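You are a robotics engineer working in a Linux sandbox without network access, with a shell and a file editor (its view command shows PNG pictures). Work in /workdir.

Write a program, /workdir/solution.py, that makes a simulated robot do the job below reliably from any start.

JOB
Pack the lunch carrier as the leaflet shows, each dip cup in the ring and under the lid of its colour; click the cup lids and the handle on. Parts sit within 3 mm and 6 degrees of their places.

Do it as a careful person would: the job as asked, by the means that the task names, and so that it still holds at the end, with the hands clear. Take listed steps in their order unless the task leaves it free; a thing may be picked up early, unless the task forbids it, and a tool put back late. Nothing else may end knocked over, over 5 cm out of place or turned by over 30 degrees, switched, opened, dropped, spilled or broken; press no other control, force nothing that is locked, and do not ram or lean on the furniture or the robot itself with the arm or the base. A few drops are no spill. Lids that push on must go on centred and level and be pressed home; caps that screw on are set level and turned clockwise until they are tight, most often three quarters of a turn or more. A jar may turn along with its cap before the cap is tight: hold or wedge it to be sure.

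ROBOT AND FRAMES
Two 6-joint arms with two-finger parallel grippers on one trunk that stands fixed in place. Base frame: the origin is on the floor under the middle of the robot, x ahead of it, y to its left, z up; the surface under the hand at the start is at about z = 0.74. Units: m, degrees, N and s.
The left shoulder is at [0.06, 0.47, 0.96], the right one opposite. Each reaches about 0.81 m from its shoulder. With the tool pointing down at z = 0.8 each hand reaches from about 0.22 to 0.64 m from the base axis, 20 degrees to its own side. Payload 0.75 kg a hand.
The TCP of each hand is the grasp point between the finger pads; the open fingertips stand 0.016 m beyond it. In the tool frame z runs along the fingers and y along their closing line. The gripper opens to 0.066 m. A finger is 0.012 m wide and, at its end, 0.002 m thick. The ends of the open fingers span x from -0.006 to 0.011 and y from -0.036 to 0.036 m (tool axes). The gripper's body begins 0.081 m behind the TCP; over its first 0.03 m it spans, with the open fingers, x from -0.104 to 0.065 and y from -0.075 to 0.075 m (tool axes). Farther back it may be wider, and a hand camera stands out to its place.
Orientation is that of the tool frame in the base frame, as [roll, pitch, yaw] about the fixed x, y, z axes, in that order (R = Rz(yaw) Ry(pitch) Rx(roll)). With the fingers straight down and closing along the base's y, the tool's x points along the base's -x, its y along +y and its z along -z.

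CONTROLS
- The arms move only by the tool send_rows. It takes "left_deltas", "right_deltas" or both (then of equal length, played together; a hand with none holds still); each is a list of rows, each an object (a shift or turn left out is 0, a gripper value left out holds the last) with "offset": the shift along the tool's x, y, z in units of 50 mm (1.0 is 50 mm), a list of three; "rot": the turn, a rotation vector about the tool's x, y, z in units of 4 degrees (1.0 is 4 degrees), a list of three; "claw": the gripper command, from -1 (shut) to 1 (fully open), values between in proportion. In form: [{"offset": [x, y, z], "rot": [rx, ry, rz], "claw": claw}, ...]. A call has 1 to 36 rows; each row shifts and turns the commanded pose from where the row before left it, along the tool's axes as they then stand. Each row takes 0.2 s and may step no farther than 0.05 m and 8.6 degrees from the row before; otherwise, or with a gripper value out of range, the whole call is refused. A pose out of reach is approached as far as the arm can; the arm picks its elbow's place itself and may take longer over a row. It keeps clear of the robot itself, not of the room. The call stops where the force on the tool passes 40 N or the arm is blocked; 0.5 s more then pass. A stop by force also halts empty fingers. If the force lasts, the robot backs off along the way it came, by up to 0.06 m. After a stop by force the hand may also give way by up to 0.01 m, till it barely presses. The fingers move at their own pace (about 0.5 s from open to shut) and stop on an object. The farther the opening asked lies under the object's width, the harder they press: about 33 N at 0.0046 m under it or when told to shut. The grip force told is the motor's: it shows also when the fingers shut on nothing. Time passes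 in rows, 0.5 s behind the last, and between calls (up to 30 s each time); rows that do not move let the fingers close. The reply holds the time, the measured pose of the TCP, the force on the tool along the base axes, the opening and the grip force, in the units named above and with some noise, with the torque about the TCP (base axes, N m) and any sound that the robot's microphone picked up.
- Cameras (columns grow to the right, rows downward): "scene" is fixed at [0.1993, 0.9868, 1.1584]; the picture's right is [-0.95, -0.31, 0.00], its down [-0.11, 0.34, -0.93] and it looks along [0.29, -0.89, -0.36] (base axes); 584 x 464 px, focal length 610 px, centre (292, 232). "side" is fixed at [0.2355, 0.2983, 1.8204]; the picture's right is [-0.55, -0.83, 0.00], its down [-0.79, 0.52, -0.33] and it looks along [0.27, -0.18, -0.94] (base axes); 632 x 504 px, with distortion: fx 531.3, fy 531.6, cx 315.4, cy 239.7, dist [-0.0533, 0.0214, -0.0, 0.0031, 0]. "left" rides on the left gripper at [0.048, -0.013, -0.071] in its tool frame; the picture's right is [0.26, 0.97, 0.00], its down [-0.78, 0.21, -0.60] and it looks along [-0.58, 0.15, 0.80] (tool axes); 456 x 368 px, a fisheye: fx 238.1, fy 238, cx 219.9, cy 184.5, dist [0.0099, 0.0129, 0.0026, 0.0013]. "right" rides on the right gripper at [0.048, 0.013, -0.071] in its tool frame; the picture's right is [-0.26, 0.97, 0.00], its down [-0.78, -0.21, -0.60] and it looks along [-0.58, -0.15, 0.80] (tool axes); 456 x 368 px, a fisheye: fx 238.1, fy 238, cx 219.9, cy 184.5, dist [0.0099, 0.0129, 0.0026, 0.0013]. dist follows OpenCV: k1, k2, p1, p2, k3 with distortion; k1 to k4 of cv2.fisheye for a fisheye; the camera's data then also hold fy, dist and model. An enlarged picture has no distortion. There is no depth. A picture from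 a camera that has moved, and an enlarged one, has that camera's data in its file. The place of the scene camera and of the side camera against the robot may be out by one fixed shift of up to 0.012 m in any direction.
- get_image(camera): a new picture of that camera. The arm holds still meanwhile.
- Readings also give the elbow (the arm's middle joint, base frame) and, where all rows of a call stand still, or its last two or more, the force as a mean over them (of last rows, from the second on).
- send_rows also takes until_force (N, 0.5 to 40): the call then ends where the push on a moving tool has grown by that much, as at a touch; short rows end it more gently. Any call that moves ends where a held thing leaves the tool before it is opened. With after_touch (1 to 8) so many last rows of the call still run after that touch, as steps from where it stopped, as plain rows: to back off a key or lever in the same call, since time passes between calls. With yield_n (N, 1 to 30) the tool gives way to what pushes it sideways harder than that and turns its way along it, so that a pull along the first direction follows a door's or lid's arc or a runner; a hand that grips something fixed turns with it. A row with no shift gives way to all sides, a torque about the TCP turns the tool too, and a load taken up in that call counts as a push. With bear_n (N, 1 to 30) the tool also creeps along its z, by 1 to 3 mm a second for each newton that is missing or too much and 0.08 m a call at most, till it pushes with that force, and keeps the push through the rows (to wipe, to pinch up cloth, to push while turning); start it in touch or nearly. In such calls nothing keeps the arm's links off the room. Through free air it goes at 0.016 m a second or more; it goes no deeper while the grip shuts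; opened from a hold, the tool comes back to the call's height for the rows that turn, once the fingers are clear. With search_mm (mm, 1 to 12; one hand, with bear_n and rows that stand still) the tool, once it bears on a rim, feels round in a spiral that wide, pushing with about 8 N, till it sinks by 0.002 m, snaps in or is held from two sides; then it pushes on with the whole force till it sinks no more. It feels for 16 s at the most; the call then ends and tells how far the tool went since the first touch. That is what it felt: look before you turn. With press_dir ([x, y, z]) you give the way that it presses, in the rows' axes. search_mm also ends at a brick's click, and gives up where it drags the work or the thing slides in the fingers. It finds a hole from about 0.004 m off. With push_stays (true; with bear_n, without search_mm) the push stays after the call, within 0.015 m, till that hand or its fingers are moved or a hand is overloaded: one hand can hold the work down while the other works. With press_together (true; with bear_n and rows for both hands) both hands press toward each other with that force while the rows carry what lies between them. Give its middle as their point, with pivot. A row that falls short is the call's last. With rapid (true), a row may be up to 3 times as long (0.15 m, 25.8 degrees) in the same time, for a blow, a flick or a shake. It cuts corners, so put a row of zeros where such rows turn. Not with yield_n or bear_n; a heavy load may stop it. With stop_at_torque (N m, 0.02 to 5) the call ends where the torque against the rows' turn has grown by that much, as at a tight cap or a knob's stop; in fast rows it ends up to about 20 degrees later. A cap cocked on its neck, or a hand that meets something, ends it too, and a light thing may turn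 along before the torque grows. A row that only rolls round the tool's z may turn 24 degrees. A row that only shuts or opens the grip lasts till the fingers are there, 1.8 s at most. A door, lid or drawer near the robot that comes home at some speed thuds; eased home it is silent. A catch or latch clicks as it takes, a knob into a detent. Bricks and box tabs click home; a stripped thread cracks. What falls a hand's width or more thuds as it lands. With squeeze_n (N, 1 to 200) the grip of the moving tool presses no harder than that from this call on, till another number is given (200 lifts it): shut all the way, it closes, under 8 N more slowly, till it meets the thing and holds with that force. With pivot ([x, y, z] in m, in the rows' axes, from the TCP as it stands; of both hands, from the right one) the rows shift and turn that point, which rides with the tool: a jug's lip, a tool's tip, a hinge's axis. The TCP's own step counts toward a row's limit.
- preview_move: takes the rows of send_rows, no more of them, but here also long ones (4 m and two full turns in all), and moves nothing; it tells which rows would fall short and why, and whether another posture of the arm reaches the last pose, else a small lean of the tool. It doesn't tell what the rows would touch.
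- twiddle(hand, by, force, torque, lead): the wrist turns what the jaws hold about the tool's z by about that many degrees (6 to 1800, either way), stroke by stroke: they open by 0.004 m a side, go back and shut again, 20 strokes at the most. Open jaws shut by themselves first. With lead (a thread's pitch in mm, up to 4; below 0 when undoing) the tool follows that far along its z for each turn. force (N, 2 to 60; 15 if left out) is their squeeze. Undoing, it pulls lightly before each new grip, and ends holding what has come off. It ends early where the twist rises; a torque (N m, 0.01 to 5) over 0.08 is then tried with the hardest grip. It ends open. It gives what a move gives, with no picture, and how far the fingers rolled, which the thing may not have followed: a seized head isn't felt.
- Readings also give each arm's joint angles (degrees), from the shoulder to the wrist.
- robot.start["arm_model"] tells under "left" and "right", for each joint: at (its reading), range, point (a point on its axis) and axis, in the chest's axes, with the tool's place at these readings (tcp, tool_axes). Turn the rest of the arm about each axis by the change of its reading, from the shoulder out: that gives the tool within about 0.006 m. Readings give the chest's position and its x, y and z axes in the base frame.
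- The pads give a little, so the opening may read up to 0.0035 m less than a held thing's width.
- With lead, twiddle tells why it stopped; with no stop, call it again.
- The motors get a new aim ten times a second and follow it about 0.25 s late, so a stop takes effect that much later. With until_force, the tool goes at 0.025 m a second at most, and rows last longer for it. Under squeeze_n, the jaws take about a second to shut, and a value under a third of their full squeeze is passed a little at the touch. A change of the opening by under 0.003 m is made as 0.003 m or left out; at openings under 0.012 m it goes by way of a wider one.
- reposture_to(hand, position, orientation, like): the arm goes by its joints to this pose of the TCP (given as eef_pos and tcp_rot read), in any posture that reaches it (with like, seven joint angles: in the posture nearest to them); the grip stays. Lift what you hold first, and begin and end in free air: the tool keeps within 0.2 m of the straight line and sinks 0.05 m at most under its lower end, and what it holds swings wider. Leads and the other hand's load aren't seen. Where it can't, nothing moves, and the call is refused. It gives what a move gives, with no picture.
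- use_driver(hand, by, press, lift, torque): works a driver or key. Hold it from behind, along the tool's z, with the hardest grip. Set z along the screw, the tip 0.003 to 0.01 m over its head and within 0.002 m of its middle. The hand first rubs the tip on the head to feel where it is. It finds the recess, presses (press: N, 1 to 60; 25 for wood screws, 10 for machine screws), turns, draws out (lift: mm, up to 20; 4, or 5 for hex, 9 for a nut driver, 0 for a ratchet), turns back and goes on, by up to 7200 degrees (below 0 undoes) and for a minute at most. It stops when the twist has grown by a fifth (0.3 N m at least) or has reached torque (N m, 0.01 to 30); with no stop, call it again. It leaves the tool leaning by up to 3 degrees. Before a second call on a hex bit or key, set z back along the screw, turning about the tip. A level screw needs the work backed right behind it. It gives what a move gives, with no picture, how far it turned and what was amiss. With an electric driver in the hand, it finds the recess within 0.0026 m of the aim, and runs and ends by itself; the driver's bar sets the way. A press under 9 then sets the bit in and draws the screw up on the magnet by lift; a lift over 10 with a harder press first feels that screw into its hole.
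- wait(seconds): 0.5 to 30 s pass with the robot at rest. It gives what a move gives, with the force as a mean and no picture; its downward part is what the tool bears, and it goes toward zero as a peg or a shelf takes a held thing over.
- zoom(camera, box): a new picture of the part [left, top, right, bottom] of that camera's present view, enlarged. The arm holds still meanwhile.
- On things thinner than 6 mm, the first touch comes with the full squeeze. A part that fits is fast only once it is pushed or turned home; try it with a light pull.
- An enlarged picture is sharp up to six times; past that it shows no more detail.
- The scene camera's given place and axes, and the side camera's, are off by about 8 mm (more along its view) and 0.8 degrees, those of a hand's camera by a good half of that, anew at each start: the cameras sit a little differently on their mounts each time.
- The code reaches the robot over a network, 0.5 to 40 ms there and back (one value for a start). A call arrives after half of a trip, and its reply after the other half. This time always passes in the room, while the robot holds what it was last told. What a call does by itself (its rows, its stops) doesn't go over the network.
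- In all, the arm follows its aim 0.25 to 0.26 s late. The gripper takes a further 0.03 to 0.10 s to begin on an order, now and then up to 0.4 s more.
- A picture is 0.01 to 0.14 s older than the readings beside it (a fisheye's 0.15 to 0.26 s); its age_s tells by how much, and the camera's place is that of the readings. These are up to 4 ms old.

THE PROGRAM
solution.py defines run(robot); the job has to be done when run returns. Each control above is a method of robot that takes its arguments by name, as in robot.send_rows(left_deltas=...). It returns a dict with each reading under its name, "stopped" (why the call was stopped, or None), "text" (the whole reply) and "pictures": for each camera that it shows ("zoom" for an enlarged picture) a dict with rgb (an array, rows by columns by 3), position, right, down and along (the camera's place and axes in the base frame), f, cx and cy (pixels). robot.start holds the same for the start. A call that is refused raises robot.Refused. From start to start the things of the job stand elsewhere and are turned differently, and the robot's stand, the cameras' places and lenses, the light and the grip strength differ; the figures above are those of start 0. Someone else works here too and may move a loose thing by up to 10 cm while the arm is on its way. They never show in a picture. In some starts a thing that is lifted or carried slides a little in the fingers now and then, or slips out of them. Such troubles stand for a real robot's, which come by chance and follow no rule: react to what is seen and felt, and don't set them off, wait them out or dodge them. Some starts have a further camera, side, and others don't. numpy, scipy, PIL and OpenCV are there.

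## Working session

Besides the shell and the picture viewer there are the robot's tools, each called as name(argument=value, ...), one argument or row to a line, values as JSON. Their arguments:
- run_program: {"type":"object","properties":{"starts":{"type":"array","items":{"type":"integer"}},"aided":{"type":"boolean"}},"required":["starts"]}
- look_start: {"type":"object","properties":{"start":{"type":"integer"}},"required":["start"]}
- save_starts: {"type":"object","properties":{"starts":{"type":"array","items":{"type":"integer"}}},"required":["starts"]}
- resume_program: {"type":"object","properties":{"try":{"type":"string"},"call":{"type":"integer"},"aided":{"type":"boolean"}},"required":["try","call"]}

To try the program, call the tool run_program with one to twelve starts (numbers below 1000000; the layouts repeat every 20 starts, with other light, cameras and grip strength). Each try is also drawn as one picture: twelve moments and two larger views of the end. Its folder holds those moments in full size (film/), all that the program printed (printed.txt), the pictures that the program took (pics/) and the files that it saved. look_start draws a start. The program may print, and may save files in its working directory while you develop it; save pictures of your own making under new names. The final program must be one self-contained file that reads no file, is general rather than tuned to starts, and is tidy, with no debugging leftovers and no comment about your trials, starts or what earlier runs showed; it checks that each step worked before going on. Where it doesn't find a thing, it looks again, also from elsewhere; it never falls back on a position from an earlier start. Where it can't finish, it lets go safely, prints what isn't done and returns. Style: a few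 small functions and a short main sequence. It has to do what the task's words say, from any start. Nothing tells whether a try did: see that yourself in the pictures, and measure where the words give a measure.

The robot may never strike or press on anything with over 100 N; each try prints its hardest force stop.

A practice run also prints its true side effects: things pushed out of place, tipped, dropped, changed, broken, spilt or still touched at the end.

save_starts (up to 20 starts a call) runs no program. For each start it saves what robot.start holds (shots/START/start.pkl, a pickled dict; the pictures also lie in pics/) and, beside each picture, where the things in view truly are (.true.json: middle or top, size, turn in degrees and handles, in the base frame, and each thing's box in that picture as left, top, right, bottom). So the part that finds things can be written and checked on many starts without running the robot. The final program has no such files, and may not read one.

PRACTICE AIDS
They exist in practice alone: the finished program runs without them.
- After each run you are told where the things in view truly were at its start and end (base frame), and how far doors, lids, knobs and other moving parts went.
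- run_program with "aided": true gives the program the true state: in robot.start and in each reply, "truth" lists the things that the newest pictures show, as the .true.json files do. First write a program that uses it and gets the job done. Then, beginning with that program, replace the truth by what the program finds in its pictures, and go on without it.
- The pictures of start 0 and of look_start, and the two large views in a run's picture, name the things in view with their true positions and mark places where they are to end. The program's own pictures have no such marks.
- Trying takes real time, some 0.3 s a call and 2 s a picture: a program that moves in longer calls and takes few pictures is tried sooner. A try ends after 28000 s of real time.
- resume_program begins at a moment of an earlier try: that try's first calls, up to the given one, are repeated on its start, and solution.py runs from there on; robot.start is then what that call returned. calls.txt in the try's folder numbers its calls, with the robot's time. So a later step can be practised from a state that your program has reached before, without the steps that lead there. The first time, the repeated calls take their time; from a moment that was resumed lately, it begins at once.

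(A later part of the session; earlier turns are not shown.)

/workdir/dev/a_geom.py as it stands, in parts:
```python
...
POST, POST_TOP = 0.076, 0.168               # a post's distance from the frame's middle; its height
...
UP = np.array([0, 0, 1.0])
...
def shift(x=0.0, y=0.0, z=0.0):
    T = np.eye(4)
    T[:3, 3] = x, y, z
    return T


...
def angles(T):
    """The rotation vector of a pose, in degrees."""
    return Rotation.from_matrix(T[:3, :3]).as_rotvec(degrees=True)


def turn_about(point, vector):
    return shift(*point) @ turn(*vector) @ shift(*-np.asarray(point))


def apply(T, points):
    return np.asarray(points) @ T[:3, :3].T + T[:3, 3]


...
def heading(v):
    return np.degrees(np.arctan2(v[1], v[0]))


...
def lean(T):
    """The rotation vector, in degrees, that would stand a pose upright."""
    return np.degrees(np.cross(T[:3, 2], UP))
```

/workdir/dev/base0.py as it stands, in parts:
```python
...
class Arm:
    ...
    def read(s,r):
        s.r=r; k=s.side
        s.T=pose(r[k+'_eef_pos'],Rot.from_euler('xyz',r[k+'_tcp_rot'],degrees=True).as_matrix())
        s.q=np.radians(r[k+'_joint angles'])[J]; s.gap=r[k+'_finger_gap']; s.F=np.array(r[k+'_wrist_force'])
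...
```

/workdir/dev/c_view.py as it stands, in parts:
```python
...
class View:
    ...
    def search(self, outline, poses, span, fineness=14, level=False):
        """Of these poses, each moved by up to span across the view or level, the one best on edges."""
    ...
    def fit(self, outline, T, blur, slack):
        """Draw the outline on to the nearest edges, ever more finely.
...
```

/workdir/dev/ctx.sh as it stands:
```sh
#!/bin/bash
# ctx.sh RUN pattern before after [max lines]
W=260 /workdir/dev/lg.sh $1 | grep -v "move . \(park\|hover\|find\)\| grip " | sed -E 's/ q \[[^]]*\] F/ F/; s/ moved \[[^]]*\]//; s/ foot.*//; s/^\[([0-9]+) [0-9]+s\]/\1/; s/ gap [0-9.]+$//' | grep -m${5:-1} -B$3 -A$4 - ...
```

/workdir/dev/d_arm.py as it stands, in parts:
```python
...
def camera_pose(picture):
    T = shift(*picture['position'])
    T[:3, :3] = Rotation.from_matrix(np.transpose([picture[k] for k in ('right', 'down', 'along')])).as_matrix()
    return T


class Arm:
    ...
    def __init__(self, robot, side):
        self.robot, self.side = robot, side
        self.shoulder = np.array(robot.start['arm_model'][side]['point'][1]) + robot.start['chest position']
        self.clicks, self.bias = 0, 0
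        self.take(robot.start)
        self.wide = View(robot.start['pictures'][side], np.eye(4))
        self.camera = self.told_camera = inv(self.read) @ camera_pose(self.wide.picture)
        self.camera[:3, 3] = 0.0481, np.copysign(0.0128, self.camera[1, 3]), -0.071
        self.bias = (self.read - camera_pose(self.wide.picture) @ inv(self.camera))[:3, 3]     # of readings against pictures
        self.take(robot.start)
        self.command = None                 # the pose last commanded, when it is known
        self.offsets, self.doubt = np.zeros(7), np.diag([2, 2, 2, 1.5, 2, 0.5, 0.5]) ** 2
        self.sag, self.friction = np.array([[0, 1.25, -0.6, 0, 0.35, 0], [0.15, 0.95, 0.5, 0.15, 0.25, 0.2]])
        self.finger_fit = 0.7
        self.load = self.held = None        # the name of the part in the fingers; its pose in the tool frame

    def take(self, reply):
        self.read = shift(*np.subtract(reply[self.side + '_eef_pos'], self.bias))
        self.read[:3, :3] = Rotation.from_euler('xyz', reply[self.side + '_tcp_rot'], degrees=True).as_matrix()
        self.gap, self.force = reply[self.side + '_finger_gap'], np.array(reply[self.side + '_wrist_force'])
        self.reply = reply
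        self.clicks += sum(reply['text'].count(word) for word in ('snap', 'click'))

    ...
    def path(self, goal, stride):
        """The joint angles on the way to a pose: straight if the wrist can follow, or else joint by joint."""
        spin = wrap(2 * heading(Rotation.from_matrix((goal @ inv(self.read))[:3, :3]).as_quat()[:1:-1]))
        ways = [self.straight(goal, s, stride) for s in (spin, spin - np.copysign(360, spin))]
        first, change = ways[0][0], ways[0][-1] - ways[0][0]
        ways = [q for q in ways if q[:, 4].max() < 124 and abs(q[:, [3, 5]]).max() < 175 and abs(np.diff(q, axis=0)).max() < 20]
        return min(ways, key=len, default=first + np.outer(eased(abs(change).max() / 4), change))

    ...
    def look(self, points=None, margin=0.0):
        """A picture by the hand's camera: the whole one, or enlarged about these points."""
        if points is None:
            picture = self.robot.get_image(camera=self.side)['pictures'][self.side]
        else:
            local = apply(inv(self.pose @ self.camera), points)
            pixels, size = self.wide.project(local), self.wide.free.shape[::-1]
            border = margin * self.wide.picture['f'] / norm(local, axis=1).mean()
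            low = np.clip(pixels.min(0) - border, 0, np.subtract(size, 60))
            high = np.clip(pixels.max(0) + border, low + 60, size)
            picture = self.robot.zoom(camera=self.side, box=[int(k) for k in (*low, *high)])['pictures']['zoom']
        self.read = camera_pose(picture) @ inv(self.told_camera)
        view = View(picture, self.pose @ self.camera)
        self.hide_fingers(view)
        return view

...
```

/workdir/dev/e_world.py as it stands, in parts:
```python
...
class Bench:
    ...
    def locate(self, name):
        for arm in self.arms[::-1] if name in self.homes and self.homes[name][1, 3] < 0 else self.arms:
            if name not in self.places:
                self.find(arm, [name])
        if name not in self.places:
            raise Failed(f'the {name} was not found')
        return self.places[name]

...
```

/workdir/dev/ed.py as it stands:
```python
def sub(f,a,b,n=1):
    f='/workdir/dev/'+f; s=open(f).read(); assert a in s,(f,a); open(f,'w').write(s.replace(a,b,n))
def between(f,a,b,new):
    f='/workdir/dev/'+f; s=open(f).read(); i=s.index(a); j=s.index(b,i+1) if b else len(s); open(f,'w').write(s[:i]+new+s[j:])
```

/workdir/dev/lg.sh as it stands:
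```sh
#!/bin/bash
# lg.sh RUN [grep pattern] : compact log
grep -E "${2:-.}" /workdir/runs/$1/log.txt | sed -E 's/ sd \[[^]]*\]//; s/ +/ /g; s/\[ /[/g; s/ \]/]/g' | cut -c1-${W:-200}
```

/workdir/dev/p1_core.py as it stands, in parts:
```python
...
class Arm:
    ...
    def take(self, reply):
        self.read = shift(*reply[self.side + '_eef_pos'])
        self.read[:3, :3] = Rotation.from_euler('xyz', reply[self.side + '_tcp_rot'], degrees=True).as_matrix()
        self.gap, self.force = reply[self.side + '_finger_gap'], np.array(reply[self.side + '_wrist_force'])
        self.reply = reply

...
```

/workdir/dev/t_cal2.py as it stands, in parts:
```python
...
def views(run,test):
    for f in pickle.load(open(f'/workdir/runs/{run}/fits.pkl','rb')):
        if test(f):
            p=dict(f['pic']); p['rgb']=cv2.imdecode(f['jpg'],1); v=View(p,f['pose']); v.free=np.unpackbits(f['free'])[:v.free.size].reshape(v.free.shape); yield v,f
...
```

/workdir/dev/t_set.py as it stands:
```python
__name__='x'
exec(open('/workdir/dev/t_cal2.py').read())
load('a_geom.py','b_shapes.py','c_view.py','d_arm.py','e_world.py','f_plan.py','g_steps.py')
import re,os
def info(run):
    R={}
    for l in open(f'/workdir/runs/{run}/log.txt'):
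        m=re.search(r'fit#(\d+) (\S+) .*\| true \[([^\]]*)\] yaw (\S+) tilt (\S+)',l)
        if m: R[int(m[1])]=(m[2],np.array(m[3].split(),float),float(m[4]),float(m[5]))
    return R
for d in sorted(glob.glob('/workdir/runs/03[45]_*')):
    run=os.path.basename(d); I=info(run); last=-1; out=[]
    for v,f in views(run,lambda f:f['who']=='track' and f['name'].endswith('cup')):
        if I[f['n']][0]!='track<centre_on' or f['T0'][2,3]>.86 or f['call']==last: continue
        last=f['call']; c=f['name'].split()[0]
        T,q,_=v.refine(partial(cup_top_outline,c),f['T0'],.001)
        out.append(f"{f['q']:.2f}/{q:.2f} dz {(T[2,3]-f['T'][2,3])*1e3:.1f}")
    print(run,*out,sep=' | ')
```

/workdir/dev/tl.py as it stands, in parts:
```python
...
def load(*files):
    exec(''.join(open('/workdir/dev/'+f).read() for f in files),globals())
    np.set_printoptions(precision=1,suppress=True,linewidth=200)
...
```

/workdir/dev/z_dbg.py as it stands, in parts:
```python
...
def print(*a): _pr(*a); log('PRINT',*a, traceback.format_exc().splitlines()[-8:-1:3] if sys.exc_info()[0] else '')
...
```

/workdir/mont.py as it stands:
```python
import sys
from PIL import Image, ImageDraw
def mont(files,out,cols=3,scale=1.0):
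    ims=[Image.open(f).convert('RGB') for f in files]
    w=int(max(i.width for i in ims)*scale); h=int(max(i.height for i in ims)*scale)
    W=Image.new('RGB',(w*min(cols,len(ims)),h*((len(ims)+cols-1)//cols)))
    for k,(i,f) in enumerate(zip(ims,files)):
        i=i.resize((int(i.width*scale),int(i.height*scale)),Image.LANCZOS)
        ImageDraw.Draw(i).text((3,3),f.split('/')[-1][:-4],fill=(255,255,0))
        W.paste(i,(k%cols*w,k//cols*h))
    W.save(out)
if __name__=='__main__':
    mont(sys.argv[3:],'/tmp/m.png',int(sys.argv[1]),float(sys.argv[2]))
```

```bash
cd /workdir/dev; python - <<'E'
from ed import *
sub('d_arm.py',"""        self.clicks, self.bias = 0, 0
        self.take(robot.start)
""","""        self.clicks = 0
        self.take(robot.start)
""")
sub('d_arm.py',"""        self.camera[:3, 3] = 0.0481, np.copysign(0.0128, self.camera[1, 3]), -0.071
        self.bias = (self.read - camera_pose(self.wide.picture) @ inv(self.camera))[:3, 3]     # of readings against pictures
        self.take(robot.start)
""","")
sub('d_arm.py',"shift(*np.subtract(reply[self.side + '_eef_pos'], self.bias))","shift(*reply[self.side + '_eef_pos'])")
sub('d_arm.py',"        self.reply = reply\n","        self.reply, self.mount = reply, None\n")
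sub('d_arm.py',"""        self.read = camera_pose(picture) @ inv(self.told_camera)
""","""        if self.mount is None:
            self.mount = inv(self.read) @ camera_pose(picture)
        self.read = camera_pose(picture) @ inv(self.mount)          # the arm creeps between its readings
""")
E
./ctx.sh 038_start29 "PRINT" 45 8 1
```

```text
119 move r pick_up to [601.1 -218. 787.4] miss [0.3 -0.8 -0.6] 0.3deg F [-16.2 -8.6 3.5]
120 move r pick_up to [605.6 -215.3 763.] miss [-0.2 0.5 -0.2] 0.3deg F [-17.5 -7.5 3.6]
122 move r pick_up to [606.9 -214.2 803.] miss [-1.9 -0.8 -9.1] 0.9deg F [-1.8 -0.2 -6.6]
123 move r set_down to [561.9 -234.7 1020.] miss [-0.9 -0.6 -2.4] 0.4deg F [-0.4 0.5 -7.8]
124 move r set_down to [291.6 32.6 1020.] miss [-1. 0.3 3.2] 0.1deg F [-1.9 -5. 1.2]
125 move r set_down to [299.6 48.5 803.4] miss [1.4 -0.4 1.6] 0.2deg F [0.6 0.8 4.4]
126 fit#31 track<set_down green cap q 0.78 [301.4 46.9 786.5] yaw 89.9 lean [-0.5 0.1] | true [302. 45. 790.] yaw -30.0 tilt 0
127 move r set_down to [298.2 48.3 776.4] miss [0.1 1.7 1.7] 0.3deg F [2. 2.7 4.]
128 move r set_down to [298.2 48.3 756.4] miss [-0.2 1.2 4.] 0.4deg F [0.1 -1.1 8.8]
130 move r let_go to [299.8 38.1 809.5] miss [0.5 -1.8 -3.9] 0.3deg F [8.1 16.1 -5.7]
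131 fit#32 examine<set_down green cap q 0.74 [298. 48.2 742.4] yaw 90.0 lean [-0.5 -0.2] | true [298. 47. 745.] yaw -30.0 tilt 0
131 plan green cap 0.2s left start [298.1 48. 742.4] yaw -15.0 lean [-0. -0.] axis [0.0, 0.0, -1.0] goal [350. 386.7 744.] yaw 45.0 lean [0. 0.] clear
137 fit#33 examine<pick_up green cap q 0.63 [301.1 50.2 738.9] yaw -15.0 lean [0.3 0.4] | true [298. 47. 745.] yaw -30.0 tilt 0
138 move l pick_up to [304.3 49.5 806.9] miss [-0.9 -0.4 -1.2] 0.4deg F [-7.1 11.5 2.3]
140 fit#34 pick_up<fetch green cap q 0.67 [301.2 50. 739.4] yaw -15.0 lean [-0. -0.] | true [298. 47. 745.] yaw -30.0 tilt 0
141 move l pick_up to [304.5 49.1 782.4] miss [1.2 -0.2 0.4] 0.2deg F [1.2 -3.6 3.5]
142 move l pick_up to [304.5 49.2 757.4] miss [0.7 0.3 0.4] 0.2deg F [1.9 -5. 4.2]
144 move l pick_up to [304.6 50. 796.6] miss [-0.8 1.7 -7.1] 1.2deg F [-0.8 2.8 -6.7]
145 move l set_down to [303.8 51.7 1020.] miss [-0.4 0.2 -7.4] 0.5deg F [-6.3 12.3 -8.]
146 move l set_down to [351.7 389.7 1020.] miss [0.1 0.6 4.2] 0.7deg F [10.3 -3.5 4.5]
147 move l set_down to [351.7 389.7 806.2] miss [2.7 -0.3 1.4] 0.8deg F [4.1 0. 5.3]
148 fit#35 track<set_down green cap q 0.71 [351.9 387.6 790.3] yaw 45.3 lean [-1.2 1.4] | true [351. 386. 797.] yaw 31.0 tilt 1
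149 move l set_down to [349.8 388.9 779.2] miss [-0.2 -0.5 -0.] 0.5deg F [2.5 0.2 4.6]
150 move l set_down to [349.8 388.9 759.2] miss [1. -0.9 1.2] 0.2deg F [2.8 -1.4 9.]
152 move l let_go to [350.3 388. 809.6] miss [1.9 -0.7 0.5] 0.2deg F [-2.3 1.1 -8.2]
153 fit#36 examine<set_down green cap q 0.63 [347.6 385.8 743.4] yaw 45.0 lean [-2.7 -0.5] | true [347. 384. 749.] yaw 30.0 tilt 0
153 plan frame 0.2s left start [495.3 132.5 740.] yaw -176.9 lean [-0. -0.] axis [0.0, 0.0, -1.0] goal [350. 116.7 740.] yaw 180.0 lean [0. 0.] clear 
158 fit#37 examine<pick_up frame q 0.77 [498.6 129.9 740.6] yaw -176.5 lean [0.3 0.7] | true [495. 129. 824.] yaw -177.0 tilt 0
159 move l pick_up to [418.3 123.4 934.4] miss [-0.5 0.5 -9.] 0.8deg F [14.2 -12.4 2.4]
161 fit#38 pick_up<fetch frame q 0.77 [496.3 131.9 740.2] yaw -177.1 lean [0. -0.1] | true [495. 129. 824.] yaw -177.0 tilt 0
162 move l pick_up to [419.3 125.1 924.4] miss [-0.5 -0.8 0.2] 0.3deg F [11.3 -11.9 2.8]
163 move l pick_up to [419.2 125.1 884.4] miss [-0.4 -0.7 1.8] 0.5deg F [2.4 -3.2 5.]
165 move l pick_up to [418.6 124.5 925.9] miss [-2.7 2.6 -10.6] 1.4deg F [-0.2 1. -11.6]
166 move l set_down to [415.9 127.1 1020.] miss [-0.7 1. -3.3] 0.8deg F [-13.8 11.9 -11.5]
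167 move l set_down to [271.7 113.3 1020.] miss [-0.8 1.4 -0.9] 0.1deg F [7.9 -13.6 0.8]
168 move l set_down to [271.7 113.3 930.5] miss [0.9 -2.1 6.8] 1.3deg F [0.2 -3. 5.8]
169 fit#39 track<set_down frame q 0.11 [335.7 100.7 793.5] yaw 177.7 lean [0.9 -2.4] | true [311. 143. 849.] yaw -133.0 tilt 23
169 fit#40 track<set_down frame q 0.28 [304.8 110.1 766.3] yaw -177.3 lean [7.1 -14.] | true [311. 143. 849.] yaw -133.0 tilt 23
170 move l set_down to [271.7 113.3 903.5] miss [-0.3 -1.5 2.7] 0.5deg F [1.3 -3.9 5.1]
171 move l set_down to [271.7 113.3 883.5] miss [-2.4 -7.9 9.2] 1.7deg F [0.1 -9.8 12.1]
173 move l let_go to [272.4 111.1 935.1] miss [1.8 -0.9 4.4] 0.7deg F [-1.2 2.3 -7.6]
174 fit#41 examine<set_down frame q 0.23 [341.1 81. 744.8] yaw 179.9 lean [3.8 -2.1] | true [323. 152. 824.] yaw -136.0 tilt 0
178 fit#42 examine<scan frame q 0.68 [324.8 156.1 740.5] yaw 44.7 lean [-0.2 0.1] | true [323. 152. 824.] yaw -136.0 tilt 0
178 plan frame 0.1s left start [324.5 155.2 740.] yaw -135.3 lean [-0. 0.] axis [0.0, 0.0, -1.0] goal [350. 116.7 740.] yaw 180.0 lean [0. 0.] clear 4
182 fit#43 examine<pick_up frame q 0.57 [324.6 156.5 742.8] yaw -136.6 lean [-0.6 -3.8] | true [323. 152. 824.] yaw -136.0 tilt 0
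182 PRINT Trouble: the frame is not where it was. [' set_down(bench, *fetch(bench, name, [T for spot in spots for T in turned(name, spot)], 0.035))', 
184 move l let_go to [315.7 187.6 1043.9] miss [0.1 -0.2 -0.5] 0.1deg F [-0.6 0.6 -8.]
188 fit#44 examine<scan frame q 0.68 [324.8 155.3 741.1] yaw 44.7 lean [-0.1 0.1] | true [323. 152. 824.] yaw -136.0 tilt 0
188 plan frame 0.2s left start [324.6 154.8 740.] yaw -135.3 lean [-0. 0.] axis [0.0, 0.0, -1.0] goal [350. 116.7 740.] yaw 180.0 lean [0. 0.] clear 4
192 fit#45 examine<pick_up frame q 0.57 [324.8 156.5 744.] yaw -136.7 lean [-0.6 -4.] | true [323. 152. 824.] yaw -136.0 tilt 0
192 PRINT Trouble: the frame is not where it was. [' set_down(bench, *fetch(bench, name, [T for spot in spots for T in turned(name, spot)], 0.035))', 
194 move l let_go to [316. 187. 1042.6] miss [0. 0.1 -1.5] 0.3deg F [-1.9 1.4 -8.1]
198 fit#46 examine<scan frame q 0.68 [324.4 155.3 741.] yaw 44.7 lean [-0. 0.1] | true [323. 152. 824.] yaw -136.0 tilt 0
198 plan frame 0.1s left start [324.3 154.9 740.] yaw -135.3 lean [-0. 0.] axis [0.0, 0.0, -1.0] goal [350. 116.7 740.] yaw 180.0 lean [0. 0.] clear 4
```

```bash
cd /workdir/dev; cat t_cal2.py tl.py; cat > t_loc2.py <<'E'
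exec(open('/workdir/dev/t_set.py').read().split('for d in')[0])
def loc2(v,outline,poses,span,tilt=4.0):
    T,blur,_=v.search(outline,poses,span)
    slack=0.015,0.015,0.015,tilt,tilt,5
    a=v.fit(outline,T,blur+.5,slack)
    up=v.fit(outline,T,blur+.5,(.015,.015,.015,.2,.2,5))
    b=v.fit(outline,up[0],1.5,slack)
    return a,up,b
for run in sys.argv[1:]:
    I=info(run); k=0
    for v,f in views(run,lambda f:f['name']=='frame' and f['who']=='examine' and f['q']<.7):
        if f['n'] not in I: continue
        k+=1
        if k>5: break
        R=loc2(v,frame_outline,[f['T0']],.02 if 'pick_up' in I[f['n']][0] else .006)
        print(run,f['n'],I[f['n']][0],f"was {f['q']:.2f}",lean(f['T'])[:2],'|',*[f"{q:.2f} {lean(T)[:2]} {T[:3,3]*1e3}" for T,q,c in R],'true',I[f['n']][1],I[f['n']][3])
E
OMP_NUM_THREADS=1 python t_loc2.py 038_start29 038_start24 037_start24
```

```text
exec(open('/workdir/dev/t_cal.py').read())
def views(run,test):
    for f in pickle.load(open(f'/workdir/runs/{run}/fits.pkl','rb')):
        if test(f):
            p=dict(f['pic']); p['rgb']=cv2.imdecode(f['jpg'],1); v=View(p,f['pose']); v.free=np.unpackbits(f['free'])[:v.free.size].reshape(v.free.shape); yield v,f
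if __name__=='__main__':
  items=[[v,f['T'],()] for r in ('028_start1','024_start0','024_start2','024_start3','020_start0') for v,f in views(r,lambda f:f['name']=='lid' and f['q']>.5 and f['n'] not in (13,16,18) or (f['name']=='lid' and f['who']=='examine' and f['q']>.6))]
  print(len(items))
  def make(p):
    def o(eye): return cylinder((0,0,p[1]),(0,0,p[2]),p[0],eye,'blue',100)+cylinder((0,0,p[4]),(0,0,p[5]),p[3],eye,'dark',30)
    return o
  p=calib(items,make,[64,5,7.3,11.8,21,30],free=[2,3,4,5],slack=(.02,.02,.02,3,3,3))
  for v,T,_ in items: print(T[:3,3]*1e3,lean(T))
  sheet([draw(v,[(make(p*1e-3),T,(255,255,0))]) for v,T,_ in items[:9]],3)
import json,glob,pickle,sys,time
from PIL import Image
def load(*files):
    exec(''.join(open('/workdir/dev/'+f).read() for f in files),globals())
    np.set_printoptions(precision=1,suppress=True,linewidth=200)
def picfile(f):
    p=json.load(open(f[:-4]+'.json')); p['rgb']=np.array(Image.open(f).convert('RGB')); return p
def draw(view,items,scale=1,text=''):
    im=cv2.resize(np.ascontiguousarray(view.picture['rgb']),None,fx=scale,fy=scale,interpolation=cv2.INTER_CUBIC)
    f=cv2.resize(view.free,None,fx=scale,fy=scale); im[f==0]=im[f==0]//2+np.uint8([0,0,60])
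    for o,T,c in items:
        for k,_,px,n in view.trace(o,T):
            for p in px:
                if abs(p).max()<3000: cv2.circle(im,tuple(int(v) for v in np.round(((p+.5)*scale-.5)*16)),16,c,-1,cv2.LINE_AA,4)
    for i,l in enumerate(text.split('\n')): cv2.putText(im,l,(3,14+14*i),0,.45,(255,255,0),1,cv2.LINE_AA)
    return im
def sheet(ims,cols,out='/tmp/m.png',scale=1):
    h=max(i.shape[0] for i in ims); w=max(i.shape[1] for i in ims)
    W=np.zeros((h*((len(ims)+cols-1)//cols),w*min(cols,len(ims)),3),np.uint8)
    for k,i in enumerate(ims): W[k//cols*h:k//cols*h+i.shape[0],k%cols*w:k%cols*w+i.shape[1]]=i
    if scale!=1: W=cv2.resize(W,None,fx=scale,fy=scale,interpolation=cv2.INTER_AREA)
    Image.fromarray(W).save(out)
038_start29 41 examine<set_down was 0.23 [ 3.8 -2.1] | 0.25 [ 0.2 -0.2] [348.1 107.5 740.6] 0.25 [-0.  -0.1] [348.4 107.6 740.6] 0.25 [ 0.2 -0.2] [348.2 107.5 740.6] true [323. 152. 824.] 0.0
038_start29 42 examine<scan was 0.68 [-0.2  0.1] | 0.68 [-0.2  0.1] [324.8 156.  740.2] 0.68 [-0.2  0.1] [324.8 156.  740. ] 0.68 [-0.2  0.1] [324.8 156.  740.2] true [323. 152. 824.] 0.0
038_start29 43 examine<pick_up was 0.57 [-0.6 -3.8] | 0.57 [-0.7 -3.8] [324.6 156.6 743.2] 0.70 [-0.   0.1] [325.  155.7 738.7] 0.58 [-0.6 -3.3] [324.8 156.5 742.6] true [323. 152. 824.] 0.0
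038_start29 44 examine<scan was 0.68 [-0.1  0.1] | 0.68 [-0.   0.1] [324.9 155.2 740.6] 0.68 [-0.   0.1] [324.8 155.2 740.6] 0.68 [-0.   0.1] [324.9 155.2 740.6] true [323. 152. 824.] 0.0
038_start29 45 examine<pick_up was 0.57 [-0.6 -4. ] | 0.58 [-0.6 -3.8] [324.8 156.4 743.3] 0.70 [-0.   0.1] [325.2 155.6 739.2] 0.58 [-0.6 -3.8] [324.8 156.4 743.2] true [323. 152. 824.] 0.0
038_start24 34 examine<pick_up was 0.63 [-2.4 -1.3] | 0.63 [-2.4 -1.4] [405.1 118.9 737.3] 0.76 [ 0.2 -0. ] [404.6 118.8 735.7] 0.76 [ 0.2 -0. ] [404.7 118.7 735.8] true [405. 120. 824.] 0.0
038_start24 37 examine<pick_up was 0.57 [-0.8 -0.7] | 0.56 [-0.7 -0.6] [407.8 104.6 739.1] 0.62 [ 0.1 -0. ] [407.6 104.5 738.3] 0.56 [-0.7 -0.6] [407.8 104.6 739.1] true [402. 114. 824.] 0.0
037_start24 35 examine<pick_up was 0.69 [-1.9 -1.3] | 0.70 [-1.9 -1.4] [405.2 118.7 738.2] 0.76 [ 0.2 -0.2] [404.9 118.5 736.5] 0.76 [ 0.3 -0.2] [404.9 118.4 736.5] true [405. 120. 824.] 0.0
037_start24 38 examine<pick_up was 0.61 [-1.  -0.9] | 0.61 [-1.  -0.9] [405.1 106.4 739.2] 0.65 [ 0.1 -0.1] [404.9 106.3 738. ] 0.61 [-1.1 -0.9] [405.1 106.5 739.3] true [401. 114. 824.] 0.0
037_start24 40 examine<pick_up was 0.56 [-1.3 -1.1] | 0.58 [-1.1 -0.9] [404.8 106.6 737.8] 0.63 [ 0.1 -0. ] [404.5 106.5 737.2] 0.59 [-1.  -0.9] [404.7 106.5 737.8] true [401. 114. 824.] 0.0
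037_start24 42 examine<pick_up was 0.61 [-0.9 -0.8] | 0.60 [-1.  -0.9] [404.9 106.4 738.4] 0.63 [ 0.1 -0.1] [404.7 106.3 737.7] 0.60 [-0.9 -0.9] [404.9 106.4 738.4] true [401. 114. 824.] 0.0
037_start24 44 examine<pick_up was 0.63 [-0.7 -0.6] | 0.64 [-0.7 -0.7] [404.8 106.5 738.8] 0.66 [ 0.  -0.1] [404.6 106.4 738. ] 0.63 [-0.7 -0.7] [404.8 106.5 738.8] true [401. 114. 824.] 0.0
```

```bash
cd /workdir; python mont.py 3 0.8 runs/038_start29/f0040.jpg runs/038_start29/f0042.jpg runs/038_start29/f0043.jpg
```

```text
(no output)
```

View /tmp/m.png

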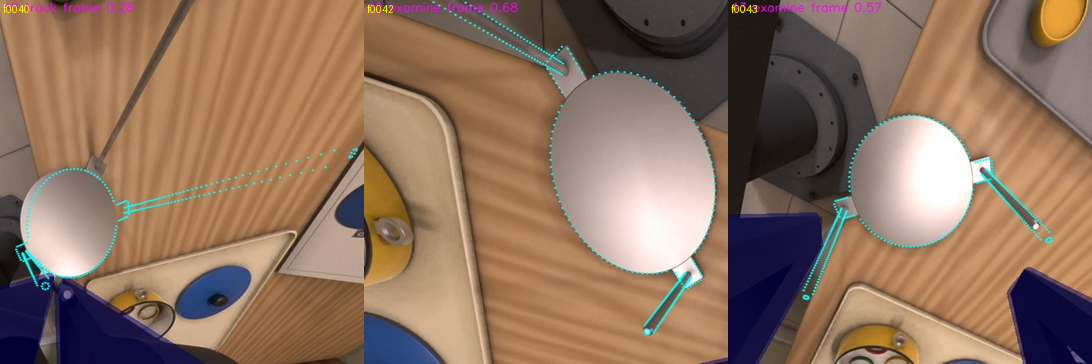

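```bash
cd /workdir/runs; for d in 03[4-8]_*; do echo -n "$d: "; grep -E "plan frame|track<set_down frame|examine<set_down frame" $d/log.txt | sed -E 's/ +/ /g; s/\[ /[/g' | awk '{ if ($3=="plan") {match($0,/s (left|right)/); a=substr($0,RSTART+2,1); match($0,/axis \[[^]]*\]/); printf "%s %s ",a,substr($0,RSTART+5,RLENGTH-5)} else {match($0,/ q [0-9.]+/); q=substr($0,RSTART+3,4); match($0,/yaw [-0-9.]+ tilt [0-9.]+/); printf "[%s %s %s] ",substr($4,1,2),q,substr($0,RSTART,RLENGTH)} }' | cut -c1-190; echo; done
```

```text
034_start0: l [0.0, 0.0, -1.0] [tr 0.56 yaw -2.0 tilt 7] [ex 0.77 yaw 0.0 tilt 0] 

034_start2: l [0.0, 0.0, -1.0] [tr 0.46 yaw 2.0 tilt 8] [tr 0.62 yaw 2.0 tilt 8] [ex 0.79 yaw -2.0 tilt 0] 

034_start3: 
034_start4: l [0.0, 0.0, -1.0] [tr 0.28 yaw 5.0 tilt 11] [tr 0.70 yaw 5.0 tilt 11] [ex 0.78 yaw -1.0 tilt 0] 

034_start5: l [0.0, 0.0, -1.0] l [0.0, 0.0, -1.0] [tr 0.27 yaw 3.0 tilt 11] [tr 0.79 yaw 3.0 tilt 11] [ex 0.67 yaw 4.0 tilt 0] 

034_start6: l [0.0, 0.0, -1.0] [tr 0.28 yaw 4.0 tilt 12] [tr 0.70 yaw 4.0 tilt 12] [ex 0.78 yaw -3.0 tilt 0] 

035_start1: l [0.0, 0.0, -1.0] [tr 0.23 yaw 4.0 tilt 11] [tr 0.42 yaw 4.0 tilt 11] [ex 0.66 yaw 5.0 tilt 0] 

035_start10: l [0.0, 0.0, -1.0] [tr 0.66 yaw -180.0 tilt 3] [ex 0.75 yaw -180.0 tilt 0] 

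035_start11: l [0.0, 0.0, -1.0] l [0.0, 0.0, -1.0] [tr 0.24 yaw 8.0 tilt 13] [tr 0.40 yaw 8.0 tilt 13] [ex 0.75 yaw 4.0 tilt 0] 

035_start12: l [-0.1, 0.18, -0.98] [tr 0.67 yaw -24.0 tilt 9] [ex 0.77 yaw -16.0 tilt 0] l [-0.1, 0.18, -0.98] [tr 0.66 yaw -21.0 tilt 9] [tr 0.69 yaw -13.0 tilt 8] [ex 0.76 yaw -14.0 tilt 0] l [-0.1, 0.

035_start13: l [0.0, 0.0, -1.0] [tr 0.20 yaw 3.0 tilt 12] [tr 0.50 yaw 3.0 tilt 12] [ex 0.34 yaw 6.0 tilt 7] 

035_start7: l [0.0, 0.0, -1.0] [tr 0.25 yaw 4.0 tilt 11] [tr 0.53 yaw 4.0 tilt 11] [ex 0.78 yaw 0.0 tilt 0] 

035_start8: l [0.0, 0.0, -1.0] [tr 0.30 yaw 29.0 tilt 20] [tr 0.27 yaw 29.0 tilt 20] [ex 0.35 yaw 24.0 tilt 0] 

035_start9: l [0.0, 0.0, -1.0] [tr 0.21 yaw -175.0 tilt 12] [tr 0.57 yaw -175.0 tilt 12] [ex 0.77 yaw 178.0 tilt 0] 

036_start14: l [0.0, 0.0, -1.0] [tr 0.24 yaw 5.0 tilt 12] [tr 0.69 yaw 5.0 tilt 12] [ex 0.77 yaw 7.0 tilt 0] 

036_start15: l [0.0, 0.0, -1.0] [tr 0.25 yaw 4.0 tilt 12] [tr 0.67 yaw 4.0 tilt 12] [ex 0.74 yaw 1.0 tilt 0] 

036_start16: l [0.0, 0.0, -1.0] [tr 0.37 yaw 176.0 tilt 12] [tr 0.72 yaw 176.0 tilt 12] [ex 0.78 yaw -176.0 tilt 0] 

036_start17: l [0.0, 0.0, -1.0] [tr 0.70 yaw 179.0 tilt 10] [ex 0.77 yaw -175.0 tilt 0] 

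036_start18: l [0.0, 0.0, -1.0] [tr 0.40 yaw 171.0 tilt 15] [tr 0.57 yaw 171.0 tilt 15] [ex 0.78 yaw -179.0 tilt 0] 

036_start19: l [0.0, 0.0, -1.0] [tr 0.69 yaw -180.0 tilt 2] [ex 0.74 yaw -179.0 tilt 0] 

036_start28: l [0.0, 0.0, -1.0] [tr 0.48 yaw 0.0 tilt 8] [tr 0.66 yaw 0.0 tilt 8] [ex 0.76 yaw 0.0 tilt 0] 

036_start32: l [-0.2, 0.35, -0.91] [tr 0.71 yaw -2.0 tilt 8] [ex 0.75 yaw -1.0 tilt 0] 

037_start20: l [0.0, 0.0, -1.0] [tr 0.76 yaw -1.0 tilt 8] [ex 0.75 yaw 0.0 tilt 0] 

037_start21: l [0.0, 0.0, -1.0] [tr 0.30 yaw 9.0 tilt 14] [tr 0.55 yaw 9.0 tilt 14] [ex 0.60 yaw 11.0 tilt 0] 

037_start22: l [0.0, 0.0, -1.0] [tr 0.35 yaw 4.0 tilt 9] [tr 0.69 yaw 4.0 tilt 9] [ex 0.59 yaw 2.0 tilt 0] 

037_start23: l [0.0, 0.0, -1.0] [tr 0.74 yaw 0.0 tilt 3] [ex 0.77 yaw 2.0 tilt 0] 

037_start24: l [0.0, 0.0, -1.0] l [0.0, 0.0, -1.0] l [0.0, 0.0, -1.0] l [0.0, 0.0, -1.0] l [0.0, 0.0, -1.0] l [0.0, 0.0, -1.0] l [0.0, 0.0, -1.0] l [0.0, 0.0, -1.0] 

037_start25: l [0.0, 0.0, -1.0] [tr 0.30 yaw 6.0 tilt 13] [tr 0.54 yaw 6.0 tilt 13] [ex 0.68 yaw 9.0 tilt 0] 

037_start26: l [0.0, 0.0, -1.0] [tr 0.23 yaw 5.0 tilt 13] [tr 0.79 yaw 5.0 tilt 13] [ex 0.76 yaw 0.0 tilt 0] l [0.0, 0.0, -1.0] [tr 0.25 yaw 4.0 tilt 12] [tr 0.78 yaw 4.0 tilt 12] [ex 0.77 yaw 0.0 tilt 0

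037_start27: l [0.0, 0.0, -1.0] [tr 0.19 yaw 4.0 tilt 11] [tr 0.71 yaw 4.0 tilt 11] [ex 0.75 yaw 6.0 tilt 0] 

038_start20: l [0.0, 0.0, -1.0] [tr 0.78 yaw -1.0 tilt 8] [ex 0.78 yaw 1.0 tilt 0] 

038_start24: l [0.0, 0.0, -1.0] l [0.0, 0.0, -1.0] l [0.0, 0.0, -1.0] [tr 0.21 yaw 2.0 tilt 14] [tr 0.79 yaw 2.0 tilt 14] 

038_start25: l [0.0, 0.0, -1.0] [tr 0.77 yaw 4.0 tilt 11] [ex 0.74 yaw 10.0 tilt 0] 

038_start29: l [0.0, 0.0, -1.0] [tr 0.11 yaw -133.0 tilt 23] [tr 0.28 yaw -133.0 tilt 23] [ex 0.23 yaw -136.0 tilt 0] l [0.0, 0.0, -1.0] l [0.0, 0.0, -1.0] l [0.0, 0.0, -1.0] l [0.0, 0.0, -1.0] l [0.0, 0

038_start30: l [0.0, 0.0, -1.0] [tr 0.74 yaw 180.0 tilt 3] [ex 0.75 yaw -179.0 tilt 0] 

038_start31: l [0.0, 0.0, -1.0] [tr 0.24 yaw 4.0 tilt 11] [tr 0.72 yaw 4.0 tilt 11] [ex 0.70 yaw 1.0 tilt 0] 

038_start33: l [0.0, 0.0, -1.0] [tr 0.24 yaw 5.0 tilt 12] [tr 0.78 yaw 5.0 tilt 12] [ex 0.73 yaw 8.0 tilt 0] 

038_start34: l [0.0, 0.0, -1.0] [tr 0.27 yaw 8.0 tilt 13] [tr 0.78 yaw 8.0 tilt 13] [ex 0.74 yaw 11.0 tilt 0] 
```

```bash
cd /workdir/dev; cat > t_sway.py <<'E'
exec(open('/workdir/dev/t_set.py').read().split('for d in')[0])
P=(POST,0,.128)
SW=[turn_about(P,a*UP)@turn_about(P,(0,-b,0)) for a in range(-60,61,6) for b in range(5,26,4)]
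for run in sys.argv[1:]:
    I=info(run); last=-1
    for v,f in views(run,lambda f:f['name']=='frame' and f['who']=='track'):
        if f['call']==last: continue
        last=f['call']; t=time.time()
        T,q,_=v.locate(frame_outline,[f['T0']@s for s in SW],.008)
        print(run,f['n'],f"was {f['q']:.2f} now {q:.2f}",apply(T,.084*UP)*1e3,f'{heading(T[:,0]):.0f} {norm(lean(T)):.0f}','true',*I[f['n']][1:],f'{time.time()-t:.1f}s')
E
OMP_NUM_THREADS=1 python t_sway.py 038_start29 035_start8 035_start1 035_start11 035_start13 036_start18 037_start21 037_start25 038_start30 036_start19 035_start12
```

```text
038_start29 39 was 0.11 now 0.69 [316.2 148.4 849.9] -133 25 true [311. 143. 849.] -133.0 23.0 1.2s
035_start8 38 was 0.30 now 0.37 [266.4  46.6 855.5] 132 3 true [284. 142. 846.] 29.0 20.0 1.5s
035_start1 40 was 0.23 now 0.37 [285.6  50.6 869.3] 152 6 true [291.  54. 861.] 4.0 11.0 1.0s
035_start11 40 was 0.24 now 0.40 [256.3 230.  848.3] -126 17 true [292. 170. 855.] 8.0 13.0 0.7s
035_start13 42 was 0.20 now 0.30 [337.5  69.1 861. ] 162 5 true [342.  81. 856.] 3.0 12.0 0.5s
036_start18 57 was 0.40 now 0.34 [274.6 -27.2 861.9] 135 7 true [292.  31. 856.] 171.0 15.0 1.4s
037_start21 47 was 0.30 now 0.30 [279.2  46.6 866.4] 138 5 true [289.  72. 860.] 9.0 14.0 0.5s
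037_start25 46 was 0.30 now 0.32 [392.3  53.4 864.1] 147 5 true [401.  79. 858.] 6.0 13.0 0.9s
038_start30 36 was 0.74 now 0.72 [346.4 166.8 864.2] 180 3 true [345. 163. 863.] 180.0 3.0 0.8s
036_start19 43 was 0.69 now 0.69 [295.7 175.  864.3] 180 2 true [295. 171. 864.] -180.0 2.0 0.9s
035_start12 44 was 0.67 now 0.65 [578.2  60.5 859.1] 156 10 true [572.  53. 856.] -24.0 9.0 1.3s
035_start12 48 was 0.66 now 0.65 [577.5  68.6 863.2] 159 9 true [572.  61. 861.] -21.0 9.0 1.1s
035_start12 49 was 0.69 now 0.68 [580.9  78.6 864.9] 167 8 true [575.  70. 863.] -13.0 8.0 1.1s
035_start12 53 was 0.72 now 0.70 [394.5  69.4 862.1] 177 8 true [390.  58. 862.] -3.0 9.0 1.1s
```

```bash
cd /workdir/dev; cat > t_sway2.py <<'E'
exec(open('/workdir/dev/t_set.py').read().split('for d in')[0])
P=np.array((POST,0,.128))
for d in sorted(glob.glob('/workdir/runs/03[5-8]_*')):
    run=os.path.basename(d); F=[f for f in pickle.load(open(d+'/fits.pkl','rb')) if f['name']=='frame' and f['who']=='track']
    for call in sorted({f['call'] for f in F}):
        G=[f for f in F if f['call']==call]; b=max(G,key=lambda f:f['q']); M=inv(G[0]['T0'])@b['T']
        cam=inv(G[0]['T0'])@b['pose']
        print(run,f"{b['q']:.2f}",angles(M),(apply(M,P)-P)*1e3,'cam',cam[:3,3]*1e3,'frame yaw',round(heading(G[0]['T0'][:,0])))
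E
OMP_NUM_THREADS=1 python t_sway2.py
```

```text
035_start1 0.42 [ 6.7 -5.1  6.2] [ 4.7 14.1  3.2] cam [ 61.2 -37.  218.8] frame yaw 180
035_start10 0.66 [ 0.3 -0.5 -0. ] [-0.8 -0.3 -3.1] cam [ 82.4 -32.7 207. ] frame yaw -180
035_start11 0.40 [ 4.9 -9.4  4.6] [-4.2 24.6  5.3] cam [ 65.1 -23.9 208.9] frame yaw 180
035_start12 0.67 [-7.  -5.7 -5.6] [-8.   9.8  6.6] cam [113.6 -32.9 211.7] frame yaw 161
035_start12 0.66 [-6.5 -4.8 -5.9] [-6.1  7.8  4.4] cam [115.7 -34.6 212. ] frame yaw 164
035_start12 0.69 [-5.7 -4.3  2.3] [-6.7 13.6  9.8] cam [126.3 -31.4 205.6] frame yaw 164
035_start12 0.72 [-5.7 -4.5 -3.7] [-7.7  8.8  7.3] cam [112.5 -32.2 216.4] frame yaw -180
035_start13 0.50 [ 6.4 -4.4  5.2] [ 5.1 11.2 -0.6] cam [ 59.4 -42.2 215.5] frame yaw 180
035_start7 0.53 [ 6.4 -7.1  5.1] [-0.8 12.   3.8] cam [ 62.  -45.6 218.5] frame yaw -180
035_start8 0.30 [-3.3 -2.1 -0.5] [-6.3 -1.4  4. ] cam [ 80.1  38.1 218.4] frame yaw -180
035_start9 0.57 [ 8.2 -4.7  6.3] [ 1.6  4.5 -1.3] cam [ 57.  -42.6 216.4] frame yaw -180
036_start14 0.69 [ 9.5 -4.7  5.7] [ 4.7  7.1 -1.1] cam [ 65.5 -41.7 216.6] frame yaw -180
036_start15 0.67 [ 9.5 -5.9  4.5] [ 2.3  4.7 -0.8] cam [ 60.8 -36.7 211.3] frame yaw -180
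036_start16 0.72 [-8.7 -7.3 -4.6] [ 2.1 -0.3  0.5] cam [115.8 -31.5 212.1] frame yaw 180
036_start17 0.70 [-7.6 -6.  -1.7] [-9.3  9.7  8.1] cam [103.2 -20.2 220.6] frame yaw -180
036_start18 0.57 [-10.7  -7.3  -9.6] [ 3.8  2.4 -2.6] cam [109.9 -26.  213.3] frame yaw 180
036_start19 0.69 [-0.1 -2.5 -0.1] [-5.1  0.2  3.2] cam [ 87.1 -45.2 223.2] frame yaw 180
036_start28 0.66 [ 5.9 -5.4  1. ] [ -9.7 -12.3   6.6] cam [ 76.3  26.4 218. ] frame yaw 180
036_start32 0.71 [-6.6 -4.6 -2.4] [-8.2 11.8  8.7] cam [115.9 -41.3 202.9] frame yaw -180
037_start20 0.76 [ 6.  -5.3 -0.3] [-10.3 -13.1   7.3] cam [ 78.4  28.5 217.9] frame yaw 180
037_start21 0.55 [ 7.7 -9.6 10.1] [-4.3 23.2  7.5] cam [ 63.6 -33.4 214.8] frame yaw -180
037_start22 0.69 [ 7.1 -6.1  4.8] [ 0.6  4.8 -2.2] cam [ 90.   45.3 214. ] frame yaw -180
037_start23 0.74 [ 0.6 -0.2  0.1] [-0.1 -0.8 -3.5] cam [ 82.5 -51.3 218.8] frame yaw 180
037_start25 0.54 [ 7.5 -9.2  7.1] [-3.6 16.   6.7] cam [ 62.7 -41.7 220.6] frame yaw -180
037_start26 0.79 [10.1 -8.7  5.9] [-2.9  7.2  2.4] cam [ 63.3 -44.  220.1] frame yaw 180
037_start26 0.78 [ 9.  -8.   4.4] [-2.7  4.3  2.3] cam [ 63.4 -47.2 219.7] frame yaw 180
037_start27 0.71 [ 9.  -5.2  4.4] [ 0.3 -0.2 -0.2] cam [ 55.2 -47.6 228.3] frame yaw 180
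038_start20 0.78 [ 6.  -5.4 -0.3] [1.1 2.4 0.4] cam [ 89.5  42.7 212.9] frame yaw -180
038_start24 0.79 [  8.2 -11.4   2.3] [-0.1  4.2  0.9] cam [ 57.2 -50.8 221.4] frame yaw -180
038_start25 0.77 [ 8.4 -7.8  3.9] [-1.2  0.3  3.2] cam [ 65.2 -48.1 219.4] frame yaw -179
038_start29 0.28 [  5.7 -15.    3.9] [ 12.6  -8.5 -11. ] cam [ 68.4 -39.1 210.5] frame yaw 180
038_start30 0.74 [ 0.1 -2.8 -0.5] [ 1.4 -0.7  0.7] cam [ 87.  -48.9 216.5] frame yaw -180
038_start31 0.72 [ 9.2 -7.4  4.4] [0.1 0.2 0.8] cam [ 63.2 -39.7 207.7] frame yaw 180
038_start33 0.78 [ 9.8 -7.8  5.3] [-0.4 -0.5  1. ] cam [ 64.2 -44.2 207.6] frame yaw 180
038_start34 0.78 [10.2 -8.6  8.4] [-0.7  0.9  0.4] cam [ 62.1 -42.3 212.7] frame yaw -180
```

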